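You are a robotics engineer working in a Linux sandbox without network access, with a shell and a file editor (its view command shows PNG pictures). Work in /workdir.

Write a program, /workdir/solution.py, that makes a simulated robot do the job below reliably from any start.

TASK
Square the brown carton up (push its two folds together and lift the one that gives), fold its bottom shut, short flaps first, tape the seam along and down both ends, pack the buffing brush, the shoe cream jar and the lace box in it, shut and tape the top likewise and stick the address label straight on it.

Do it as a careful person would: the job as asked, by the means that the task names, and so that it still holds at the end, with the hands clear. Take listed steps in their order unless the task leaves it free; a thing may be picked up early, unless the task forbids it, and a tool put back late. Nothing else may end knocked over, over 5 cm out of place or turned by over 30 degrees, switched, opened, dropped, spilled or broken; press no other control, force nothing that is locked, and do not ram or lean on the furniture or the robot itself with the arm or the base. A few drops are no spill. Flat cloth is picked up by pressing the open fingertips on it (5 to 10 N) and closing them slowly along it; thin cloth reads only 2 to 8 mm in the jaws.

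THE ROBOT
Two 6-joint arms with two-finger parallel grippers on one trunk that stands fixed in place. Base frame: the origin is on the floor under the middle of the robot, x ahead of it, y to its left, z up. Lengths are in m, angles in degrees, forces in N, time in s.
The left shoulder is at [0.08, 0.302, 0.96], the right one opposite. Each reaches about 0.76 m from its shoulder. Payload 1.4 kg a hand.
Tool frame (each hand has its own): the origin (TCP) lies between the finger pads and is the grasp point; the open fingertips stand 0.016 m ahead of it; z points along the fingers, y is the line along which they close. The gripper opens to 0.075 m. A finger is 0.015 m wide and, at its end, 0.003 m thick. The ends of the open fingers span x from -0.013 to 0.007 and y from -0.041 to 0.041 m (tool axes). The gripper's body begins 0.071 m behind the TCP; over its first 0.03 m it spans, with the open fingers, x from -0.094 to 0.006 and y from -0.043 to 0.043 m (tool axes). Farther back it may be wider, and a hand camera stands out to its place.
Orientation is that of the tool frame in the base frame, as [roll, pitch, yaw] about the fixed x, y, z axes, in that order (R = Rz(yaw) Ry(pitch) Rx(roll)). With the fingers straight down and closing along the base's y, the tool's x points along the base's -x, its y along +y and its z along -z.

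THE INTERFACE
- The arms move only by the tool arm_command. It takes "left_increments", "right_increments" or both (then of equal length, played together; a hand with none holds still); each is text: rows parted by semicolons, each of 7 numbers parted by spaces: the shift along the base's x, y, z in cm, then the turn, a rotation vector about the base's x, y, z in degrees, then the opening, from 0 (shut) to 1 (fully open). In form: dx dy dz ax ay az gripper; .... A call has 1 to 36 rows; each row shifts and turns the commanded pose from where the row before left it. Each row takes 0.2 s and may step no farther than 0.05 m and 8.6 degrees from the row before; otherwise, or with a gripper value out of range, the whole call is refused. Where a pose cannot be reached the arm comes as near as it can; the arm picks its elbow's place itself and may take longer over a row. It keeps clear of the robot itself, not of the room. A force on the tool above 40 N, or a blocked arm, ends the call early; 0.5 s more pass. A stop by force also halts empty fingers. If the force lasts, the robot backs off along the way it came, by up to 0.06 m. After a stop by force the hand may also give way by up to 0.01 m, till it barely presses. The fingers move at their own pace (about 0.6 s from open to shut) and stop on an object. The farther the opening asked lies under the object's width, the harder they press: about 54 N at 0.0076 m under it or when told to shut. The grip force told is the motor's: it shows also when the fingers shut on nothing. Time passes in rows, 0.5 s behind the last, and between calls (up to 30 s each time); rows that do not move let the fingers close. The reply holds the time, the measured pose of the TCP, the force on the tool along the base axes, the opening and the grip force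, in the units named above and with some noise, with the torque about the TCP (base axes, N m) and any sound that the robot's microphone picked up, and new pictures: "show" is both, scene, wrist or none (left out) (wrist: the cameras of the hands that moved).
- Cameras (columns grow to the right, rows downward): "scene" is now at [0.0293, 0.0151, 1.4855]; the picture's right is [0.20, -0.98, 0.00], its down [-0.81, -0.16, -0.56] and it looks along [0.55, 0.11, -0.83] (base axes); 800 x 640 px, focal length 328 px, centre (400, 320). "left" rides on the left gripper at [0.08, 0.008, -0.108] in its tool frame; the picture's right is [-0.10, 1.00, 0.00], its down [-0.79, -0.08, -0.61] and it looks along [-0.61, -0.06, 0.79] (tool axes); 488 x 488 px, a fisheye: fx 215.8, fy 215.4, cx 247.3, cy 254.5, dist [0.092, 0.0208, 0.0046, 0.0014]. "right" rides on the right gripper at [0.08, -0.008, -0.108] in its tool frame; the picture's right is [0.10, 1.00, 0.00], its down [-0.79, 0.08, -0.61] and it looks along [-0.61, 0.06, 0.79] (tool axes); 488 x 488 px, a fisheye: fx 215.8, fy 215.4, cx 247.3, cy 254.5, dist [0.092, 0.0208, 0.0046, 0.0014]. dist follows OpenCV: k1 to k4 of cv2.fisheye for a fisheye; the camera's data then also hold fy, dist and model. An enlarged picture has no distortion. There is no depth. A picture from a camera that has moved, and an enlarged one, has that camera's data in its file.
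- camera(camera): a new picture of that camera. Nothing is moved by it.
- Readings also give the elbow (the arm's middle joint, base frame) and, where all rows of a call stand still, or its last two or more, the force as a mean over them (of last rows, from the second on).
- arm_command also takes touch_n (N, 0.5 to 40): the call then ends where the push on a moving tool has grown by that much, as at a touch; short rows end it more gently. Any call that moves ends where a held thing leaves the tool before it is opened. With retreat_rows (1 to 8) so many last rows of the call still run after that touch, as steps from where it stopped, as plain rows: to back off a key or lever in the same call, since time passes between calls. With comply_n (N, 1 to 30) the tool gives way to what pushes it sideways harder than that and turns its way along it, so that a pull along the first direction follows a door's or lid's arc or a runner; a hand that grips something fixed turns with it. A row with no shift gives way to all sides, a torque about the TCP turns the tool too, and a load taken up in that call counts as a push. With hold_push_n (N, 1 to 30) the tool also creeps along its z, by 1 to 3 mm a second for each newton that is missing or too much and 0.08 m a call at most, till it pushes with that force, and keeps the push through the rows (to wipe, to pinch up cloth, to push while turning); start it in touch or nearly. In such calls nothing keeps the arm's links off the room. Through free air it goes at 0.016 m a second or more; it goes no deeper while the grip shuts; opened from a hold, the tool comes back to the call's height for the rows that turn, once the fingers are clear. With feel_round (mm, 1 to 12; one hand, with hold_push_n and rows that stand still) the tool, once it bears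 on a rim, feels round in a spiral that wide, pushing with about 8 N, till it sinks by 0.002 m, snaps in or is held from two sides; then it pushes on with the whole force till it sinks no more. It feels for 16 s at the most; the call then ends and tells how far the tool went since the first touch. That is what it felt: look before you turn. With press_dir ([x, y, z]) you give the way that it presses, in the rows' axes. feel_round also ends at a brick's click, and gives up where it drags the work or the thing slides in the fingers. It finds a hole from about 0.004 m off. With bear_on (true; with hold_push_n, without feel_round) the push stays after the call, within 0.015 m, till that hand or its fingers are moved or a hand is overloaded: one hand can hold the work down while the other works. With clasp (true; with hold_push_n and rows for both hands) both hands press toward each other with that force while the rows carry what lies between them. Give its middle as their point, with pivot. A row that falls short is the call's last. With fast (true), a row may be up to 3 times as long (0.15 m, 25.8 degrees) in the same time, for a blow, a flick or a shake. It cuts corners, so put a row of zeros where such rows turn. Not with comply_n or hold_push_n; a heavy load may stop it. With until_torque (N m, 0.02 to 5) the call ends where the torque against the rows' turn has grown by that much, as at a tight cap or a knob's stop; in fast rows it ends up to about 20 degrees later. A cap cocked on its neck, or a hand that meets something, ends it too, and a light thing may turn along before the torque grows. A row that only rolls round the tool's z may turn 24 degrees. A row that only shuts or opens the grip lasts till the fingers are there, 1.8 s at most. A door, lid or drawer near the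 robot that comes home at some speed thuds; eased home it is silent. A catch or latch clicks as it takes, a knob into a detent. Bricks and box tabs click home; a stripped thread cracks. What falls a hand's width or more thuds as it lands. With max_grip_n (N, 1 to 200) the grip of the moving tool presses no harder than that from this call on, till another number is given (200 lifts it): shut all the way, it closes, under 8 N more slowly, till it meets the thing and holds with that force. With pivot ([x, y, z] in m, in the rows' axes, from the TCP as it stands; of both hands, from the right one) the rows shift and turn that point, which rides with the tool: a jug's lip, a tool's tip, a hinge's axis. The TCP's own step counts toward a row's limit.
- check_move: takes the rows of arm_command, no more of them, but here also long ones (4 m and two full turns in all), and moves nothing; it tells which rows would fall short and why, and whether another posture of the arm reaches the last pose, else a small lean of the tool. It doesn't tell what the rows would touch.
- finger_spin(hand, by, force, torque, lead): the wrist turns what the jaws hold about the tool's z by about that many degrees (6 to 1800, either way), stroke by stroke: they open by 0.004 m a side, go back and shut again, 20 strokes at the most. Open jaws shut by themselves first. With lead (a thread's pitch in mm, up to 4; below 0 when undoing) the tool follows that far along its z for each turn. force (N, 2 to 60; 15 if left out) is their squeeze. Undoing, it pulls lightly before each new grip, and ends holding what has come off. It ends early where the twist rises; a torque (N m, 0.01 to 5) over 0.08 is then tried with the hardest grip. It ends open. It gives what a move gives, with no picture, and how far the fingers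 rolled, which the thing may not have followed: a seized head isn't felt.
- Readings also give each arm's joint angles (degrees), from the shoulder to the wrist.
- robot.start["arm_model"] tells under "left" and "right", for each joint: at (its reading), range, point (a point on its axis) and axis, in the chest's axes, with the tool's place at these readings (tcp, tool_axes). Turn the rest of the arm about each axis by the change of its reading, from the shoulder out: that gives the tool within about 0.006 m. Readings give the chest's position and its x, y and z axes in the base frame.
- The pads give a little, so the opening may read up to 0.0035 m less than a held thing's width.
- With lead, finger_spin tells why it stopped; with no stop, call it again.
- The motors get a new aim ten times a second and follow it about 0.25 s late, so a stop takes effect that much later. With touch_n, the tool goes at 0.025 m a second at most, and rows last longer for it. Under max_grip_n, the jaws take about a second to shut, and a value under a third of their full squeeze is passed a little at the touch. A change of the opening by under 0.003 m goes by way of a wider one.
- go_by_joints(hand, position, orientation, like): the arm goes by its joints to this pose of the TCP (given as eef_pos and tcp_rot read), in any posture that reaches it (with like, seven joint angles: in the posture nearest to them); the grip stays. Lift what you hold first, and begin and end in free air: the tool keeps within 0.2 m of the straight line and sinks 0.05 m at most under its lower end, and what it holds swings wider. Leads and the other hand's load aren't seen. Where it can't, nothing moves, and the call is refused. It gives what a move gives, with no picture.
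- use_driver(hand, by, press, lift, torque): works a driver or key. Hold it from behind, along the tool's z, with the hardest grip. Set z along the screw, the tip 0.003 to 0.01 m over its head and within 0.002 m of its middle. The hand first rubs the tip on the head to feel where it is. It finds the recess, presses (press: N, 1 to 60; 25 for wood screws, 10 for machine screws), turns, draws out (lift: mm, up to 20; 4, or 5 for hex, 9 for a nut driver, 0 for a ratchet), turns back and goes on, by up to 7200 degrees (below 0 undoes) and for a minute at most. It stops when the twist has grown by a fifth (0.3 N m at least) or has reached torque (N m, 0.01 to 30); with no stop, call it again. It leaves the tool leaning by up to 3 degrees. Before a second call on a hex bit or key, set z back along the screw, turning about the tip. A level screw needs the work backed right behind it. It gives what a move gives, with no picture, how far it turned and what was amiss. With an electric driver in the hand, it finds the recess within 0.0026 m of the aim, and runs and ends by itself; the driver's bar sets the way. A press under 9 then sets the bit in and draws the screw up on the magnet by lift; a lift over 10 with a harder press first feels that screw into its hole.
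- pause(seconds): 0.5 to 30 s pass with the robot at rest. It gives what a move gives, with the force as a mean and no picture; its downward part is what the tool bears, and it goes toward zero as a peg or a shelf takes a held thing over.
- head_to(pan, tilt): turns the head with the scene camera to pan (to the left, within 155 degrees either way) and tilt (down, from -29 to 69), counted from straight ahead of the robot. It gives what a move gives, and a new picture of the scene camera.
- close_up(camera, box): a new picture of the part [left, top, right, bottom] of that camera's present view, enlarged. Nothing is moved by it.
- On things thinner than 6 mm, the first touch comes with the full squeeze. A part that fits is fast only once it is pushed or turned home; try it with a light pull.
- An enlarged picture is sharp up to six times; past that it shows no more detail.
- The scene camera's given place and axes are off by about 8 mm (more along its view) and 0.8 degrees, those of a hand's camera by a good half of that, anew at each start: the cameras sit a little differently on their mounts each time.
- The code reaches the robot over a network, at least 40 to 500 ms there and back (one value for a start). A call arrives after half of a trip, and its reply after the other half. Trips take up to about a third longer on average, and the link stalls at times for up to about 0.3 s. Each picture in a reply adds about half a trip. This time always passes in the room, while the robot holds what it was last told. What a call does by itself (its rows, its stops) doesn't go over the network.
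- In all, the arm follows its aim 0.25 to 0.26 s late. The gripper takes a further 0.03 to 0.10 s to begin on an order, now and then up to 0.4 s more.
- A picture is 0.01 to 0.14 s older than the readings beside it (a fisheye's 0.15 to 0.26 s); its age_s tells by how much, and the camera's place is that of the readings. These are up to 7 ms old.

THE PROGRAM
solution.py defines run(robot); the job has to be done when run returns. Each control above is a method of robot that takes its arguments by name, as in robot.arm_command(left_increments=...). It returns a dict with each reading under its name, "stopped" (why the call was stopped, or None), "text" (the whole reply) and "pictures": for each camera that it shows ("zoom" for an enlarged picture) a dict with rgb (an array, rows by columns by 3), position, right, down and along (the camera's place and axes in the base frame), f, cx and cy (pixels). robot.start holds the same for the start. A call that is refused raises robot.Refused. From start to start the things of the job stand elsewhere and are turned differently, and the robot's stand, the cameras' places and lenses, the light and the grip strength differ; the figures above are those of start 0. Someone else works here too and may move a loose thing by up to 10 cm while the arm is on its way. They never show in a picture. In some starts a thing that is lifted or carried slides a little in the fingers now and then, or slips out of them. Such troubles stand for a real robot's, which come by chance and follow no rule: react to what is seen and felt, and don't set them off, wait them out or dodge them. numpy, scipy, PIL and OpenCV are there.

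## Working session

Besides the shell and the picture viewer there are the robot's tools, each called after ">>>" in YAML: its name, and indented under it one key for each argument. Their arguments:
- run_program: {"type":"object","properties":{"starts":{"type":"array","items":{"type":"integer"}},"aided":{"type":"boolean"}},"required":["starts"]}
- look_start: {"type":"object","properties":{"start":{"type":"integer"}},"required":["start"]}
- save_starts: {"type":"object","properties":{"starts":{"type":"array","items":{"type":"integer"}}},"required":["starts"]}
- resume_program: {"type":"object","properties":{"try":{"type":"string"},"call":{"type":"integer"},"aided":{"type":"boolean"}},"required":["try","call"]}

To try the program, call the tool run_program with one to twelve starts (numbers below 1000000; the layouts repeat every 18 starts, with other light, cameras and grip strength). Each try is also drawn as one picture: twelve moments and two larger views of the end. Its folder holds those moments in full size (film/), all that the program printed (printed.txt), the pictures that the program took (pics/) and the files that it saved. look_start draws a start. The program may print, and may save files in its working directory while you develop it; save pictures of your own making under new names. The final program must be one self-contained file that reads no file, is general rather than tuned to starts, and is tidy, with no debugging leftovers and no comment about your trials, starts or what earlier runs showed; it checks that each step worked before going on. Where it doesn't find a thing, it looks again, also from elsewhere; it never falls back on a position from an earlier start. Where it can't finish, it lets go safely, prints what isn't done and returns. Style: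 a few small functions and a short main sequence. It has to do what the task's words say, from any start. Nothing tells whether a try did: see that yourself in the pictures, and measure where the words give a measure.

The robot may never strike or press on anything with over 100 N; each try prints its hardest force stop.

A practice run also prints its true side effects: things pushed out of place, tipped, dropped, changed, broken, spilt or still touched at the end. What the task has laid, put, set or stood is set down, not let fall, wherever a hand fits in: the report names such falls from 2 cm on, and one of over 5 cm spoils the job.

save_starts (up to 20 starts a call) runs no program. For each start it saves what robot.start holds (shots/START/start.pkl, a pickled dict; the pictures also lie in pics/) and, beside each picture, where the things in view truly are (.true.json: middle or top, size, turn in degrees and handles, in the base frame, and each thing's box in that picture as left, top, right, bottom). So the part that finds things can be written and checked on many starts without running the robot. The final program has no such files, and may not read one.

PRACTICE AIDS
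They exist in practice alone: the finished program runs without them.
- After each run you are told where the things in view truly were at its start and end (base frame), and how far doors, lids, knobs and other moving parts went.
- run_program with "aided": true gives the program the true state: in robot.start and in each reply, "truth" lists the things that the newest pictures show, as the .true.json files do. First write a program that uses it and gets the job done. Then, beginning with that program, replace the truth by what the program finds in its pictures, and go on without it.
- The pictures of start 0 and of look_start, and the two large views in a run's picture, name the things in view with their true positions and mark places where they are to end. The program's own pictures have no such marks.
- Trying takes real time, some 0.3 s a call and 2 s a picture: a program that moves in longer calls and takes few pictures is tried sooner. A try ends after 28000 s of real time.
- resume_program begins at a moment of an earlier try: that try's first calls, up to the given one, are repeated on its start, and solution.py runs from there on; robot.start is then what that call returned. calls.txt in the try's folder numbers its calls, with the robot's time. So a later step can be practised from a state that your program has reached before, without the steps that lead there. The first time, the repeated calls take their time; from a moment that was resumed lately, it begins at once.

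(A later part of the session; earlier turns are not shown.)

```bash
cd /workdir && ls src dev && wc -l src/* && cat src/20_cameras.py src/30_find.py
```

```text
dev:
arms.py
ba0.py
ba1.py
ba2.py
build.sh
cal.py
chk.py
clr.py
dry.py
dryall.sh
ed.py
ends.py
fl.py
fp.py
geo.py
gun.py
hand.py
hook.py
kin0.py
lay.py
lay2.py
lay3.py
layouts.pkl
lf.py
lib.py
lib_old.py
mk.sh
mont.py
off.py
pk.py
rect.py
res.sh
sq.py
st.py
sum.sh
t1.py
t2.py
ta.py
tc.py
tf.py
tp.py
x_crack.py
x_ends.py
x_force.py

src:
00_geometry.py
10_arms.py
20_cameras.py
30_find.py
40_job.py
50_carton.py
60_tape.py
70_main.py
   95 src/00_geometry.py
  342 src/10_arms.py
  165 src/20_cameras.py
  224 src/30_find.py
  397 src/40_job.py
  380 src/50_carton.py
  280 src/60_tape.py
  100 src/70_main.py
 1983 total

# ---------------------------------------------------------------- the cameras

POSTURES = [(56, 35, 104, -10, 138, -96), (25, 3, 124, 7, 127, -99), (-6, 1, 126, 6, 57, -59),
            (-19, 27, 93, 65, 17, -92), (28, 31, 61, 74, 81, -63), (24, 4, 99, 65, 95, -34),
            (53, 56, 49, 61, 148, 23), (42, 28, 79, 62, 99, 106), (40, 13, 121, 3, 128, 95),
            (14, 22, 142, -57, 72, 62), (22, 29, 108, 2, 54, 102), (13, 0, 118, 40, 46, 98),
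            (-30, 14, 136, 28, 19, 77), (21, 45, 76, 46, 30, 31)]
FINGERS_IN_PICTURE = np.array([(170, 205), (200, 205), (205, 345), (300, 345), (300, 205),
                               (340, 205), (430, 300), (430, 488), (70, 488), (70, 300)])


class View:
    """A picture with its camera's place and lens."""

    def __init__(self, picture, position=None, axes=None):
        self.picture, self.rgb, self.f = picture, picture['rgb'], picture['f']
        self.size = self.rgb.shape[1::-1]
        self.position = np.array(picture['position']) if position is None else position
        given = np.column_stack([picture[axis] for axis in ('right', 'down', 'along')])
        self.axes = given if axes is None else axes
        self.centre = vec(picture['cx'], picture['cy']) - 0.5
        self.scale = vec(self.f, picture.get('fy', self.f))
        self.fisheye = [*picture['dist'][::-1], 1] if 'dist' in picture else None

    def carried(self, old, new):
        """The view with the hand that carries the camera at a new pose in place of the old."""
        turn = new[1] @ old[1].T
        return View(self.picture, new[0] + turn @ (self.position - old[0]), turn @ self.axes)

    def mounted(self, error):
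        """The view corrected by a shift and a turn of the camera on its mount."""
        return View(self.picture, self.position + self.axes @ error[:3],
                    self.axes @ from_rotvec(error[3:6]))

    def project(self, points):
        d = (points - self.position) @ self.axes
        if self.fisheye is None:
            return self.centre + self.scale * d[..., :2] / d[..., 2:]
        r = norm(d[..., :2])[..., None] + 1e-12
        angle = np.arctan2(r, d[..., 2:])
        angle = angle * np.polyval(self.fisheye, angle ** 2)
        return self.centre + self.scale * angle * d[..., :2] / r

    def rays(self, pixels):
        """Unit directions of pixels, in the camera's axes."""
        d = (pixels - self.centre) / self.scale
        r = norm(d)[..., None] + 1e-9
        angle = np.arctan(r)
        if self.fisheye is not None:
            grid = np.linspace(0, 1.4, 400)
            angle = np.interp(r, grid * np.polyval(self.fisheye, grid ** 2), grid)
        return np.concatenate([np.sin(angle) * d / r, np.cos(angle)], -1)


def features(view):
    grey = cv2.cvtColor(view.rgb, cv2.COLOR_RGB2GRAY)
    mask = None
    if view.fisheye is not None:
        mask = cv2.circle(np.zeros_like(grey), tuple(map(int, view.centre)), 262, 255, -1)
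        cv2.fillPoly(mask, [FINGERS_IN_PICTURE], 0)
    sift = cv2.SIFT_create(1300, contrastThreshold=0.015, enable_precise_upscale=True)
    points, looks = sift.detectAndCompute(grey, mask)
    return view.rays(np.array([p.pt for p in points])), np.sqrt(looks / looks.sum(1)[:, None])


def ray_miss(baseline, a, b):
    """The angle in radians by which two rays fail to meet."""
    na, nb = np.cross(baseline, a), np.cross(baseline, b)
    return (na * b).sum(-1) / np.sqrt((na ** 2).sum(-1) + (nb ** 2).sum(-1) + 1e-12)


def shared_features(views):
    """Rows of two view numbers and the two rays to a feature that both views show."""
    found, rows = [features(view) for view in views], []
    for i, j in zip(*np.tril_indices(len(views), -1)):
        baseline = views[j].position - views[i].position
        likeness = found[i][1] @ found[j][1].T
        own, best = np.arange(len(likeness)), likeness.argmax(1)
        first, mutual = likeness[own, best], likeness.argmax(0)[best] == own
        likeness[own, best] = 0
        clear = mutual & (1 - first < 0.64 * (1 - likeness.max(1)))
        a, b = found[i][0][clear], found[j][0][best[clear]]
        near = abs(ray_miss(baseline, a @ views[i].axes.T, b @ views[j].axes.T)) < 0.2
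        a, b = a[near], b[near]
        if len(a) < 12 or norm(baseline) < 0.02:
            continue
        _, good = cv2.findEssentialMat(a[:, :2] / a[:, 2:], b[:, :2] / b[:, 2:], np.eye(3),
                                       cv2.RANSAC, 0.999, 0.006)
        if good is not None and good.sum() >= 12:
            kept = np.flatnonzero(good)
            rows += [(i, j, *a[k], *b[k]) for k in kept[::1 + len(kept) // 60]]
    require(len(rows) > 300, 'the cameras see too little in common')
    return np.array(rows)


def camera_errors(shots):
    """The errors of mounts and joint readings that make all pictures agree, and the points seen.

    A shot is a camera's name, the joint readings of its arm and its view.
    """
    rows = shared_features([view for _, _, view in shots])
    i, j = rows[:, :2].astype(int).T
    of_hand = [0.004] * 3 + [0.4] * 3 + [0.5, 0.5, 0.5, 3, 3, 4, 0.012, 0.012, 0.006]
    spread = np.r_[[0.008] * 3, [0.8] * 3, of_hand, of_hand]
    read = [None if q is None else tool_pose(camera, q) for camera, q, _ in shots]

    def named(x):
        return dict(zip(('scene', *SIDE), np.split(x * spread, [6, 21])))

    def rays(x):
        errors, views = named(x), []
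        for (camera, q, view), pose in zip(shots, read):
            if q is not None:
                p, R = tool_pose(camera, q + errors[camera][6:12])
                view = view.carried(pose, (p + errors[camera][12:], R))
            views.append(view.mounted(errors[camera]))
        places, axes = np.array([v.position for v in views]), np.array([v.axes for v in views])
        return (places[j] - places[i], np.einsum('nij,nj->ni', axes[i], rows[:, 2:5]),
                np.einsum('nij,nj->ni', axes[j], rows[:, 5:]), places[i])

    def misfit(x, scale):
        miss = ray_miss(*rays(x)[:3]) / scale
        return np.r_[0.5 * np.sign(miss) * np.sqrt(np.log1p(miss ** 2)), x]

    x = np.zeros(len(spread))
    for scale in (0.05, 0.015, 0.005, 0.0025):
        x = least_squares(misfit, x, args=(scale,), max_nfev=8, ftol=1e-4).x
    baseline, a, b, origin = rays(x)
    miss, normal = abs(ray_miss(baseline, a, b)), np.cross(a, b)
    require(np.median(miss) < 0.005, 'the pictures do not agree')
    depth = (np.cross(baseline, b) * normal).sum(1) / ((normal ** 2).sum(1) + 1e-12)
    return named(x), (origin + a * depth[:, None])[(miss < 0.004) & (norm(normal) > 0.25)]


def calibrate(bot):
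    """Finds the errors of cameras and arms from pictures of the table. Gives the points seen."""
    bot.travel(READY, READY)
    bot.travel(ASIDE, ASIDE)
    bot.overview = View(bot.robot.head_to(pan=0, tilt=57)['pictures']['scene'])
    views = [bot.overview, bot.look(vec(0.75, -0.04, 0.85), 0.22),
             *(bot.look(vec(0.48, y, TABLE), 0.22) for y in (-0.15, 0.2))]
    shots = [('scene', None, View(view.picture)) for view in views]
    for hand, arm in bot.arms.items():
        bot.travel(**{hand: READY})
        for posture in POSTURES:
            bot.travel(**{hand: vec(*posture)})
            bot.pause(0.5)
            shots.append((hand, arm.read_q, View(bot.robot.camera(camera=hand)['pictures'][hand])))
        bot.travel(**{hand: READY})
        bot.travel(**{hand: ASIDE})
    errors, points = camera_errors(shots)
    correct(bot, errors)
    return points


def correct(bot, errors):
    """Adds errors of the mounts, and for the hands of their arms' readings, to those known."""
    for camera, error in errors.items():
        bot.mounts[camera] = bot.mounts[camera] + error[:6]
    for hand, arm in bot.arms.items():
        arm.error = arm.error + errors[hand][6:]
        arm.read(bot.reply)
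        arm.p, arm.R, arm.q = arm.now(), arm.true_R, arm.true_q



# ---------------------------------------------------------------- finding things

def block(length, width, low, high, x=0, y=0):
    return np.array(list(product(x + length * vec(-0.5, 0, 0.5), y + width * vec(-0.5, 0, 0.5),
                                 (low, high))))


def disc(radius, low, high, x=0, y=0):
    return np.array([(x + radius * cos(a), y + radius * sin(a), z)
                     for a in range(0, 360, 15) for z in (low, high)])


class Place(namedtuple('Place', 'x y yaw z', defaults=[0])):
    """Level axes on the table, or z above it."""

    @property
    def axes(self):
        return rot(Z, self.yaw)

    def placed(self, points):
        return vec(self.x, self.y, TABLE + self.z) + points @ self.axes.T

    def at(self, x=0, y=0, z=0):
        return self.placed(vec(x, y, z))

    def own(self, points):
        return (points - self.at()) @ self.axes

    def towards(self, other, t):
        return Place(*mix(vec(*self), vec(*other), t))

    def near(self, other, distance, degrees):
        return norm(self.own(other.at())[:2]) < distance and abs(self.yaw - other.yaw) < degrees


@dataclass(eq=False)
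class Thing:
    name: str
    colour: str
    period: int         # it looks the same after a turn by so much
    parts: list         # convex, and all of that colour
    bulk: list          # blocks that hold all of it
    ground: str = 'table'       # the colour round the parts


FLAT = Thing('flat carton', 'card', 180, [block(0.254, 0.366, 0.004, 0.0125)],
             [block(0.254, 0.37, 0, 0.0125)])
BRUSH = Thing('buffing brush', 'card', 180, [block(0.117, 0.039, 0.018, 0.033)],
              [block(0.12, 0.042, 0, 0.034)])
JAR = Thing('shoe cream jar', 'lid', 10, [disc(0.0255, 0.028, 0.041)],
            [block(0.048, 0.048, 0, 0.041)])
LACES = Thing('lace box', 'yellow', 180, [block(0.085, 0.045, 0, 0.024)],
              [block(0.085, 0.045, 0, 0.024)])
LABEL = Thing('address label', 'white', 180, [block(0.114, 0.076, 0.075, 0.075)],
              [block(0.118, 0.12, 0, 0.075, 0.026), block(0.114, 0.076, 0.07, 0.075)], 'grey')
GUN = Thing('tape gun', 'red', 360, [disc(0.0365, 0.0555, 0.0555, 0.037, 0.0095),
                                     block(0.128, 0.019, 0.014, 0.044, -0.086, -0.018)],
            [block(0.108, 0.108, 0, 0.058, 0.037, 0.0085),
             block(0.13, 0.024, 0, 0.046, -0.087, -0.018),
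             block(0.08, 0.06, 0, 0.058, 0.115, -0.035)])

HALF_LENGTH, HALF_WIDTH = 0.1136, 0.0785        # of the carton's outside
LONG_HINGE, SHORT_HINGE, FLAP = 0.0765, 0.1117, 0.0765
OPEN_END, SHUT_END = 0.127, 0.055               # how far these are from the walls' middle
SPRUNG = 53                                     # the fold of a long flap that was shut and let go
HINGES = 0, 0.1765, 0, 0.1025                   # how high the upper ones are after each tip


def lying(far_end, lean):
    """The carton on its side, open towards the robot, its short walls leaning to the left."""
    body = block(OPEN_END + far_end, 2 * HALF_LENGTH, 0, 2 * HALF_WIDTH, (far_end - OPEN_END) / 2)
    shear = np.outer(body[:, 2], vec(0, sin(lean), cos(lean) - 1))
    return [body + shear - Y * HALF_WIDTH * sin(lean)]


def standing(hinge, *folds):
    """The standing carton with its near, far, right and left upper flap folded in so far."""
    parts = [block(2 * HALF_WIDTH, 2 * HALF_LENGTH, 0, hinge + 0.002)]
    for fold, turn in zip(folds, (0, 180, 90, 270)):
        out, half = (SHORT_HINGE, LONG_HINGE) if turn % 180 else (LONG_HINGE, SHORT_HINGE)
        flap = block(0.004, 2 * half, 0, FLAP) @ rot(Y, fold).T + vec(-out, 0, hinge)
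        parts.append(flap @ rot(Z, turn).T)
    return parts


def table_blue(view):
    r, g, b = cv2.split(np.float32(view.rgb))
    bluish = (b > 1.15 * r) & (b > 1.02 * g) & (g > 1.05 * r) & (g > 40)
    require(bluish.sum() > 500, 'the table is not in view')
    return np.median(view.rgb[bluish], 0)


def filled(outlines, shape):
    mask = np.zeros(shape, np.uint8)
    for outline in outlines:
        cv2.fillConvexPoly(mask, cv2.convexHull(np.int32(outline * 16)), 1, shift=4)
    return mask


def climb(score, start, steps, rounds=5):
    """Goes uphill from the start, one number or two at a time, in ever shorter steps."""
    x, best = vec(*start), score(vec(*start))
    single = np.diag(steps)[np.flatnonzero(steps)]
    moves = [*single, *(a + s * b for i, a in enumerate(single[:3]) for b in single[:i]
                        for s in (1, -1))]
    for scale in 0.5 ** np.arange(rounds):
        better = True
        while better:
            better = False
            for move, sign in product(moves, (scale, -scale)):
                while (value := score(x + sign * move)) > best:
                    x, best, better = x + sign * move, value, True
    return x


class Sight:
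    """The colours in a view, with the table's blue as the measure of the light."""

    def __init__(self, view, blue=None):
        self.view = view
        blue = table_blue(view) if blue is None else blue
        rgb = cv2.GaussianBlur(view.rgb, (0, 0), 0.8)
        balanced = np.float32(rgb * vec(0.8, 1, 1.2) / blue)
        hue, sat, value = cv2.split(cv2.cvtColor(balanced, cv2.COLOR_RGB2HSV))
        hue = wrap(hue - 60) + 60
        table = (hue > 170) & (sat > 0.12) & (value > 0.4) & (rgb.min(2) < 225)
        white = (sat < 0.25) & (value > 1.4) & ~table
        card = (hue > 22) & (hue < 48) & (sat > 0.2) & (sat < 0.6) & (value > 0.25)
        tape = (hue > 20) & (hue < 42) & (sat > 0.58)
        red = (abs(hue) < 11) & (sat > 0.35)
        masks = dict(table=table, white=white, card=card, tape=tape, red=red, carton=card | tape,
                     lit=card & (value > 0.9), grey=(sat < 0.25) & ~white & ~table,
                     lid=(hue > 9) & (hue < 26) & (sat > 0.17),
                     yellow=(hue > 39) & (hue < 70) & (sat > 0.2) | white)
        self.masks = {name: np.float32(mask) for name, mask in masks.items()}

    def table_top(self):
        """A mask of the table top with all that is on it."""
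        blue = cv2.erode(np.uint8(self.masks['table']), np.ones((7, 7)))
        patches = cv2.connectedComponents(blue)[1]
        sizes = np.bincount(patches[patches > 0], minlength=2)
        large = np.argwhere((sizes > 0.1 * sizes.max())[patches])[:, ::-1]
        require(len(large), 'the table is not in view')
        return np.float32(cv2.dilate(filled([large], blue.shape), np.ones((7, 7))))

    def from_above(self, image, height, cell=0.004):
        """An image redrawn as the plan of a level plane, and the place of each cell."""
        x, y = np.meshgrid(np.arange(0.1, 0.9, cell), np.arange(-0.75, 0.75, cell), indexing='ij')
        points = np.dstack([x, y, np.full_like(x, TABLE + height)])
        pixels = np.float32(self.view.project(points))
        pixels[(points - self.view.position) @ self.view.axes[:, 2] < 0.02] = -1
        return cv2.remap(image, pixels, None, cv2.INTER_LINEAR), points

    def table_edges(self):
        """The x of the table's near edge and the y of its right and its left edge."""
        plan, points = self.from_above(self.table_top(), 0)
        x, y = points[plan > 0.5][:, :2].T
        beside = y[abs(x - 0.48) < 0.02]
        return x[abs(y) < 0.2].min() + 0.008, beside.min(), beside.max()

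    def search(self, thing, around=None, cell=0.004):
        """Where the thing's outline best matches a patch of its colour that stands alone."""
        evidence = self.masks[thing.colour] * self.table_top() - 0.8 * self.masks[thing.ground]
        height = np.mean([part[:, 2].max() for part in thing.parts])
        plan, points = self.from_above(evidence, height, cell)
        likely = 1 if around is None else norm(around.own(points)[..., :2]) < 0.2
        reach = int(norm(np.vstack(thing.parts)[:, :2]).max() / cell) + 6
        found = []
        for yaw in range(-thing.period // 2, thing.period // 2, 10):
            if around and abs(wrap(yaw - around.yaw, thing.period)) > 60:
                continue
            outlines = [(part @ rot(Z, yaw).T)[:, 1::-1] / cell + reach for part in thing.parts]
            inside = filled(outlines, (2 * reach + 1,) * 2)
            rim = cv2.dilate(inside, np.ones((9, 9))) - cv2.dilate(inside, np.ones((3, 3)))
            kernel = inside / inside.sum() - 0.7 * rim / rim.sum()
            score = likely * cv2.filter2D(plan, -1, kernel, borderType=cv2.BORDER_CONSTANT)
            found.append((score.max(), Place(*points.reshape(-1, 3)[score.argmax(), :2], yaw)))
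        return max(found)[1]

    def covered(self, image, parts):
        """The sum of an image over the outline of convex parts, and that outline's area."""
        outlines = [self.view.project(part) for part in parts]
        corners = np.vstack(outlines)
        low, high = np.int32(np.clip([corners.min(0), corners.max(0) + 2], 0, self.view.size))
        patch = image[low[1]:high[1], low[0]:high[0]]
        if not patch.size:
            return 0, 1
        mask = filled([outline - low for outline in outlines], patch.shape)
        area = cv2.countNonZero(mask)
        return cv2.mean(patch, mask)[0] * area, max(area, 1)

    def share(self, colour, parts):
        return np.divide(*self.covered(self.masks[colour], parts))

    def spill(self, colour, parts):
        """The share of a colour in a band round the outline of the parts."""
        mask, middle = self.masks[colour], np.vstack(parts).mean(0)
        outer, inner = (self.covered(mask, [mix(middle, part, scale) for part in parts])
                        for scale in (1.3, 1.08))
        return (outer[0] - inner[0]) / max(outer[1] - inner[1], 1)

    def fit(self, colour, shape, starts, steps, spread=np.inf):
        """The numbers for which a shape covers most of its colour and least of the table."""
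        evidence = self.masks[colour] - 0.2 - 0.6 * self.masks['table']
        weight = 0.004 * self.covered(evidence, shape(vec(*starts[0])))[1]

        def score(x, start):
            stray = np.sum(((x - start) / spread) ** 2) if abs(x[2] - start[2]) < 25 else np.inf
            return self.covered(evidence, shape(x))[0] - weight * stray

        tops = [climb(lambda x: score(x, start), start, steps) for start in starts]
        return max(tops, key=lambda x: score(x, x))

    def locate(self, thing, around=None):
        """The thing's place, or None if it doesn't show."""
        def shape(x):
            return [Place(*x).placed(part) for part in thing.parts]

        x = self.fit(thing.colour, shape, [self.search(thing, around)[:3]], (0.006, 0.006, 4))
        if self.share(thing.colour, shape(x)) < 0.65 or self.share('table', shape(x)) > 0.1:
            return None
        return Place(x[0], x[1], wrap(x[2], thing.period))
```

```bash
cd /workdir && cat src/40_job.py
```

```text
# ---------------------------------------------------------------- the state of the job

HOLDING_FOLD = rot(X, -28) @ DOWN       # the left tool's axes in the flat carton's


class Job:
    """The robot, and what it knows of the table and the things on it."""

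    def __init__(self, robot):
        self.places, self.homes, self.held = {}, {}, {}
        self.bot = Bot(robot, self.places)
        self.blue = None
        self.front = self.right_edge = self.left_edge = None
        self.gun_stand = self.flat_spot = self.turning_spot = self.packing_spot = None
        self.carton = None          # at the height of its upper hinges, if it stands
        self.turns = 0              # how many quarter turns it has been tipped
        self.folds = [0, 0, 0, 0]
        self.fold_height = 0.0105   # where to push against the flat carton

    def sight(self, point, radius):
        return Sight(self.bot.look(point, radius), self.blue)

    def free_hands(self):
        return [hand for hand, arm in self.bot.arms.items()
                if hand not in self.held and not arm.push.any()]

    def whole_table(self):
        """A sight of all the table, with the free hands out of the way."""
        free = self.free_hands()
        for posture in (READY, ASIDE):
            self.bot.travel(**{hand: posture for hand in free})
        sight = self.sight(vec(0.45, 0, TABLE), 0.62)
        self.bot.travel(**{hand: READY for hand in free})
        return sight

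    def seen_from(self, hand, thing, around=None):
        with suppress(Failed):
            return Sight(self.bot.look_from(hand)).locate(thing, around)
        return None

    def find(self, thing, last=None):
        """Looks for a thing where it was, then all over the table, and then from the hands."""
        last = last or self.places.get(thing)
        place = last and self.sight(last.at(), 0.25).locate(thing, last)
        place = place or self.whole_table().locate(thing)
        for hand in self.free_hands():
            place = place or self.seen_from(hand, thing)
        require(place, f'the {thing.name} is not to be found')
        self.places[thing] = place
        return place

    def carton_parts(self, x):
        if self.turns % 2:
            parts = standing(self.carton.z, *x[3:])
        else:
            parts = lying(SHUT_END if self.turns else OPEN_END, x[3])
        return [Place(*x[:3]).placed(part) for part in parts]

    def see_carton(self):
        """Finds the carton anew. Gives the sight, and how far it leans or its flaps are folded."""
        sprung = [[*np.minimum(self.folds[:2], SPRUNG), *self.folds[2:]]] * (max(self.folds) == 90)
        guesses = {0: ([0], [-45], [-80]), 2: ([0],)}.get(self.turns, [*sprung, self.folds])
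        starts = [(*self.carton[:2], self.carton.yaw + turn, *angles)
                  for angles in guesses for turn in (0, -25, 25)]
        steps = (0.012, 0.012, 4, *(4 * (vec(*guesses[0]) < 60)))
        spread = (0.1, 0.1, 30, *((6,) * 4 if self.turns % 2 else (40,)))
        for radius in (0.2, 0.32):
            sight = self.sight(self.carton._replace(z=0.09).at(), radius)
            x = sight.fit('carton', self.carton_parts, starts, steps, spread)
            parts = self.carton_parts(x)
            if (sight.share('carton', parts) > 0.35 and sight.share('table', parts) < 0.05
                    and sight.spill('carton', parts) < 0.25
                    and self.carton.near(Place(*x[:3]), 0.15, 60)):
                self.carton = Place(*x[:3], self.carton.z)
                return sight, x[3:]
        raise Failed('the carton does not look as it should')

    def ease(self, hand, waypoints, but=None):
        """The least room at the waypoints: for the joints in degrees, for the hand in 2 mm."""
        least, others = 30, {thing: at for thing, at in self.places.items() if thing is not but}
        for w in waypoints:
            p = w['p'] - w['R'] @ w.get('at', TCP)
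            least = min(least, margin(hand, p, w['R'], self.bot.arms[hand].error[:6]))
            if least > 0:
                balls = hand_balls(hand, p, w['R'], w.get('grip', 1))
                gap = min(clearance(balls, others), *(balls[:, 2] - balls[:, 3] - TABLE + 0.015))
                least = min(least, np.logaddexp(0, 500 * gap))
        return least


def survey(job):
    """Calibrates the robot and finds all things."""
    job.places.clear()
    bot = job.bot = Bot(job.bot.robot, job.places)
    points = calibrate(bot)
    job.blue = table_blue(bot.overview)
    flat = job.sight(vec(0.45, 0, TABLE), 0.45).locate(FLAT)
    require(flat, 'the flat carton is not to be found')
    own = flat.own(points) - Z * FLAT.bulk[0][:, 2].max()
    on_flat = (abs(own) < (0.12, 0.18, 0.025)).all(1)
    if on_flat.sum() > 10:
        rise = -np.median(own[on_flat, 2])
        correct(bot, dict(scene=np.r_[bot.overview.axes[2] * rise, 0, 0, 0],
                          **{hand: np.r_[np.zeros(14), rise] for hand in SIDE}))
    sight = job.sight(vec(0.45, 0, TABLE), 0.62)
    job.front, job.right_edge, job.left_edge = sight.table_edges()
    for thing in (FLAT, GUN, JAR, BRUSH, LACES, LABEL):
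        job.find(thing, sight.locate(thing))
    plan(job)
    bot.travel(READY, READY)


def plan(job):
    """Picks the spots where the gun waits, the carton is squared up and it is turned over."""
    x = max(0.36, job.front + 0.10)
    job.gun_stand = Place(0.495, max(job.right_edge + 0.075, -0.48), -105)
    job.turning_spot = Place(x, -0.045, -3)
    job.packing_spot = Place(max(0.36, job.front + 0.06), -0.045, -3)

    def gap(flat):
        p = flat.at(-0.01, 0.21, 0.002) - flat.axes @ HOLDING_FOLD @ TIP
        edge = [(*flat.at(along, 0.185), 0) for along in np.linspace(-0.127, 0.127, 9)]
        balls = np.vstack([hand_balls('left', p, flat.axes @ HOLDING_FOLD, 0), edge])
        return min(clearance(balls, {LABEL: job.places[LABEL]}), 0.012)

    spots = product((0, 4, 8, 12), (-0.05, -0.065, -0.08, -0.095), (0.375, 0.36))
    job.flat_spot = max((Place(max(x, ahead), max(y, job.gun_stand.y + 0.385), yaw)
                         for yaw, y, ahead in spots), key=gap)


# ---------------------------------------------------------------- picking and placing

# The tool's place and axes in the thing's axes, its width there, its weight and the squeeze.
Grasp = namedtuple('Grasp', 'hand p R width weight squeeze')
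HOVER = 0.095


def holding(grasp, place, up=0, grip=None):
    return to(place.placed(grasp.p) + Z * up, place.axes @ grasp.R, grip, at=TCP)


def opened(grasp, room=0.026):
    return min((grasp.width + room) / OPENING, 1)


def easiest(job, thing, grasps, *places):
    """The grasp that leaves most room at these places, and how much."""
    rated = [(job.ease(g.hand, [holding(g, place, up, opened(g)) for place in places
                                for up in (0, HOVER)], but=thing), g) for g in grasps]
    return max(rated, key=lambda pair: min(pair[0], 12))[::-1]


def look_down(job, hand, thing):
    """Where the camera of the hand that hovers over a thing sees it, if it does."""
    job.bot.settle(hand)
    job.bot.pause(0.5)
    return job.seen_from(hand, thing, job.places[thing])


def hover(job, thing, grasps, goals):
    """Brings an open hand over a thing that may be moved meanwhile. Gives grasp and place."""
    bot, confirmed = job.bot, False
    for _ in range(5):
        expected = job.places[thing]
        grasp, ease = easiest(job, thing, grasps, expected, *goals)
        require(ease > 0.1, f'the {thing.name} is out of reach')
        bot.travel(**{grasp.hand: holding(grasp, expected, HOVER, opened(grasp))})
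        bot.move(grasp.hand, holding(grasp, expected, 0.06))
        place = look_down(job, grasp.hand, thing) or (confirmed and expected)
        if place:
            place = place._replace(yaw=expected.yaw + wrap(place.yaw - expected.yaw, thing.period))
            job.places[thing] = place
            if place.near(expected, 0.015, 10):
                return grasp, place
        bot.move(grasp.hand, holding(grasp, expected, HOVER))
        confirmed = not place and norm(job.find(thing).at() - expected.at()) < 0.015
    raise Failed(f'the {thing.name} does not stay where it is')


def take(job, thing, grasp, place):
    """Closes the hovering hand on a thing and lifts it."""
    bot, hand, arm = job.bot, grasp.hand, job.bot.arms[grasp.hand]
    bot.move(hand, holding(grasp, place, 0.045), holding(grasp, place), speed=0.08)
    bot.settle(hand)
    require(norm(arm.lag()) < 0.012, f'the hand cannot reach down to the {thing.name}')
    bot.move(hand, to(grip=0), max_grip_n=grasp.squeeze)
    bot.pause(0.6)
    require(abs(arm.gap - grasp.width) < 0.006, f'the {thing.name} is not between the fingers')
    job.homes.setdefault(thing, place)
    job.held[hand] = thing, grasp
    arm.load = grasp.weight, grasp.R.T @ (vec(0.02 * (thing is GUN), 0, 0.025) - grasp.p)
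    bot.move(hand, holding(grasp, place, HOVER), speed=0.1)
    check_hold(job, hand)


def pick(job, thing, grasps, *goals):
    """Takes a thing up from the table, by a grasp that also suits the places where it is to go."""
    for _ in range(4):
        grasp, place = hover(job, thing, grasps, goals)
        try:
            take(job, thing, grasp, place)
            return grasp
        except Failed as failure:
            print(f'Trouble: {failure}.')
            job.held.pop(grasp.hand, None)
            job.bot.arms[grasp.hand].load = None
            job.bot.arms[grasp.hand].rest()
            job.bot.move(grasp.hand, to(grip=opened(grasp)), max_grip_n=200)
            job.bot.move(grasp.hand, holding(grasp, place, HOVER))
            if 'reach' in str(failure):
                grasps = [other for other in grasps if other is not grasp] or grasps
    raise Failed(f'the {thing.name} cannot be picked up')


def check_hold(job, hand):
    thing, grasp = job.held[hand]
    require(job.bot.arms[hand].gap > grasp.width / 2, f'the {thing.name} has slipped out')


def lost(job, hand):
    """The thing that has slipped out of the hand, if one has. It is taken to lie under the hand."""
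    arm = job.bot.arms[hand]
    if hand in job.held:
        job.bot.pause(1)
        if arm.gap < job.held[hand][1].width / 2:
            thing, arm.load = job.held.pop(hand)[0], None
            job.places[thing] = Place(*arm.true_p[:2], job.places[thing].yaw)
            return thing
    return None


def release(job, hand, room):
    grasp = job.held.pop(hand)[1]
    job.bot.arms[hand].load = None
    job.bot.move(hand, to(grip=opened(grasp, room), push=FREE))
    job.bot.move(hand, to(), max_grip_n=200)


def put(job, hand, place):
    """Sets the held thing down on the table."""
    bot, (thing, grasp) = job.bot, job.held[hand]
    bot.move(hand, holding(grasp, place, HOVER), holding(grasp, place, 0.02))
    bot.settle(hand)
    check_hold(job, hand)
    bot.arms[hand].load = None
    bot.move(hand, holding(grasp, place, -0.002), speed=0.04, max_grip_n=20)
    job.places[thing] = place
    release(job, hand, 0.026)
    bot.move(hand, holding(grasp, place, HOVER), speed=0.12)


def shift(job, thing, grasps, goal):
    put(job, pick(job, thing, grasps, goal).hand, goal)


def gun_grasp(way, tilt):
    """On the gun's handle, with the hand's camera towards the roll (1) or away from it (-1)."""
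    return Grasp('right', vec(-0.047, -0.018, 0.027), frame(vec(sin(tilt), 0, -cos(tilt)), X * way),
                 0.022, 3.5, 200)


CARRYING, TAPING = [gun_grasp(-1, tilt) for tilt in (15, 30, 40)], gun_grasp(1, 10)


def slanted(hand, pitch, roll=0):
    """Tool axes that point down and close across the carton, leaning away from its walls."""
    return rot(Y, -roll) @ rot(X, -SIDE[hand] * pitch) @ frame(-Z, Y * SIDE[hand])


# Where the hand lets go in the carton, how it leans, and where and how wide it holds the thing.
Berth = namedtuple('Berth', 'hand x y pitch roll along height width')
BERTHS = {BRUSH: Berth('left', 0.043, 0, 0, 22, 0, 0.021, 0.042),
          JAR: Berth('right', -0.012, 0.022, 12, 0, 0, 0.024, 0.05),
          LACES: Berth('left', -0.012, -0.035, 20, 0, 0.023, 0.021, 0.045)}


def grasps_of(thing, any_way=False):
    """The grasps that suit packing a thing, or all that will do for moving it."""
    b = BERTHS[thing]
    turns, alongs = (range(0, 360, 20), [0]) if thing is JAR else ((90, 270), (0, 0.03, -0.03))
    styles = product((0, 20, -20, 40, -40), alongs) if any_way else [(b.pitch, b.along)]
    return [Grasp(b.hand, rot(Z, turn) @ vec(0, along, b.height),
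                  rot(Z, turn) @ slanted(b.hand, pitch), b.width, 0.7, 20)
            for pitch, along in styles for turn in turns]


def room_for(job, thing, spots):
    """How far a thing at each spot is from the work, the table's edges and the other things."""
    gun, stand = job.places[GUN], job.gun_stand
    holds = (CARRYING[0], stand), (TAPING, stand), (easiest(job, GUN, CARRYING, gun)[0], gun)
    poses = [('right', at.placed(grasp.p), at.axes @ grasp.R) for grasp, at in holds]
    balls = np.vstack([hand_balls(*pose, opened(TAPING)) for pose in poses if margin(*pose) > 0])

    def room(spot):
        outline = spot.placed(thing.bulk[0])
        x, y = outline[:, :2].T
        gaps = [abs(y) - 0.29, distance(outline, stand, GUN.bulk), clearance(balls, {thing: spot})]
        if spot != job.places[thing]:
            gaps += [x - job.front, y - job.right_edge, job.left_edge - y]
            gaps += [distance(outline, at, other.bulk) for other, at in job.places.items()
                     if other is not thing]
        return min(map(np.min, gaps)) - 0.01

    return [room(spot) for spot in spots]


def handy(job, thing):
    return easiest(job, thing, grasps_of(thing), job.places[thing])[1] > 2


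def set_aside(job, thing):
    """Moves a thing to the nearest spot that is out of the way and suits packing it."""
    here, grasps = job.places[thing], grasps_of(thing, any_way=True)
    eases = [easiest(job, thing, [grasp], here)[1] for grasp in grasps]
    best = [grasp for grasp, ease in zip(grasps, eases) if ease >= min(max(eases), 6)]
    turns = (0,) if thing is JAR else (-60, -30, 0, 30, 60, 90)
    spots = [Place(x, y * SIDE[BERTHS[thing].hand], here.yaw + turn) for x, y, turn in product(
        np.arange(0.25, 0.6, 0.015), np.arange(0.33, 0.64, 0.015), turns)]
    rooms = room_for(job, thing, spots)
    order = np.minimum(rooms, 0.025) - [0.05 * norm(spot.at() - here.at()) for spot in spots]
    for i in np.argsort(-order):
        if rooms[i] > -0.008 and all(easiest(job, thing, some, spots[i])[1] > 6
                                     for some in (grasps_of(thing), best)):
            return shift(job, thing, grasps, spots[i])
    raise Failed(f'there is no free spot for the {thing.name}')


def make_room(job, thing):
    if room_for(job, thing, [job.places[thing]])[0] < 0 or not handy(job, thing):
        set_aside(job, thing)


def move_gun(job, goal):
    shift(job, GUN, CARRYING, goal)
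    job.bot.travel(right=READY)
    require(job.find(GUN).near(goal, 0.025, 12), 'the tape gun is not where it was put')


def in_carton(job, hand, x, y, z, pitch, roll, grip=None, at=TCP):
    carton = job.carton._replace(z=z)
    return to(carton.at(x, y), carton.axes @ slanted(hand, pitch, roll), grip, at=at)


def lower(job, thing):
    """Brings the held thing down to its berth, or to beside it if something is in the way."""
    bot, b = job.bot, BERTHS[thing]
    floor = 0.0077 + b.height + 0.004 * (b.roll > 0)
    for x in b.x - vec(0, 0.008, 0.016):
        bot.move(b.hand, in_carton(job, b.hand, x, b.y, floor + 0.04, b.pitch, b.roll), speed=0.08)
        bot.settle(b.hand)
        bot.move(b.hand, in_carton(job, b.hand, x, b.y, floor - 0.003, b.pitch, b.roll), speed=0.04)
        short = -bot.arms[b.hand].lag()[2]
        if short < 0.015:
            break
    require(short < 0.035, f'the {thing.name} does not get down to the floor')


def push_brush_back(job):
    """Makes room for the other things by pushing the brush against the far wall."""
    way = (0.01, 0.07), (0, 0.055), (0, 0.026), (0.033, 0.026), (0.02, 0.03), (0.02, 0.07)
    job.bot.go(to(job.bot.left.p + Z * 0.04), speed=0.1)
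    job.bot.go([in_carton(job, 'left', x, -0.015, z, 9, 10, 0, TIP) for x, z in way], speed=0.06)


def pack(job, thing):
    """Lays a thing on the floor of the upright carton."""
    bot, b = job.bot, BERTHS[thing]
    hand, arm = b.hand, bot.arms[b.hand]
    if thing not in job.places:
        return
    if not handy(job, thing):
        set_aside(job, thing)
    pick(job, thing, grasps_of(thing))
    job.see_carton()
    way = [in_carton(job, hand, -0.01, 0, 0.225, b.pitch + 18, 22),
           in_carton(job, hand, 0.4 * b.x, 0.5 * b.y, 0.16, b.pitch + 6, 10 + 0.3 * b.roll),
           in_carton(job, hand, 0.8 * b.x, b.y, 0.11, b.pitch, 0.7 * b.roll)]
    beside = to(vec(0.36, 0.24 * SIDE[hand], 0.97), way[0]['R'])
    bot.travel(**{hand: beside})
    bot.move(hand, way[0])
    try:
        bot.settle(hand)
        check_hold(job, hand)
        bot.move(hand, *way[1:], speed=0.08)
        lower(job, thing)
        del job.places[thing]
        release(job, hand, 0.008)
        if thing is BRUSH:
            push_brush_back(job)
    finally:
        if lost(job, hand):
            del job.places[thing]
        above = [waypoint for waypoint in way if waypoint['p'][2] > arm.true_p[2]]
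        bot.move(hand, to(arm.p + Z * 0.02), *above[::-1], beside, speed=0.1)
    bot.travel(**{hand: READY})
```

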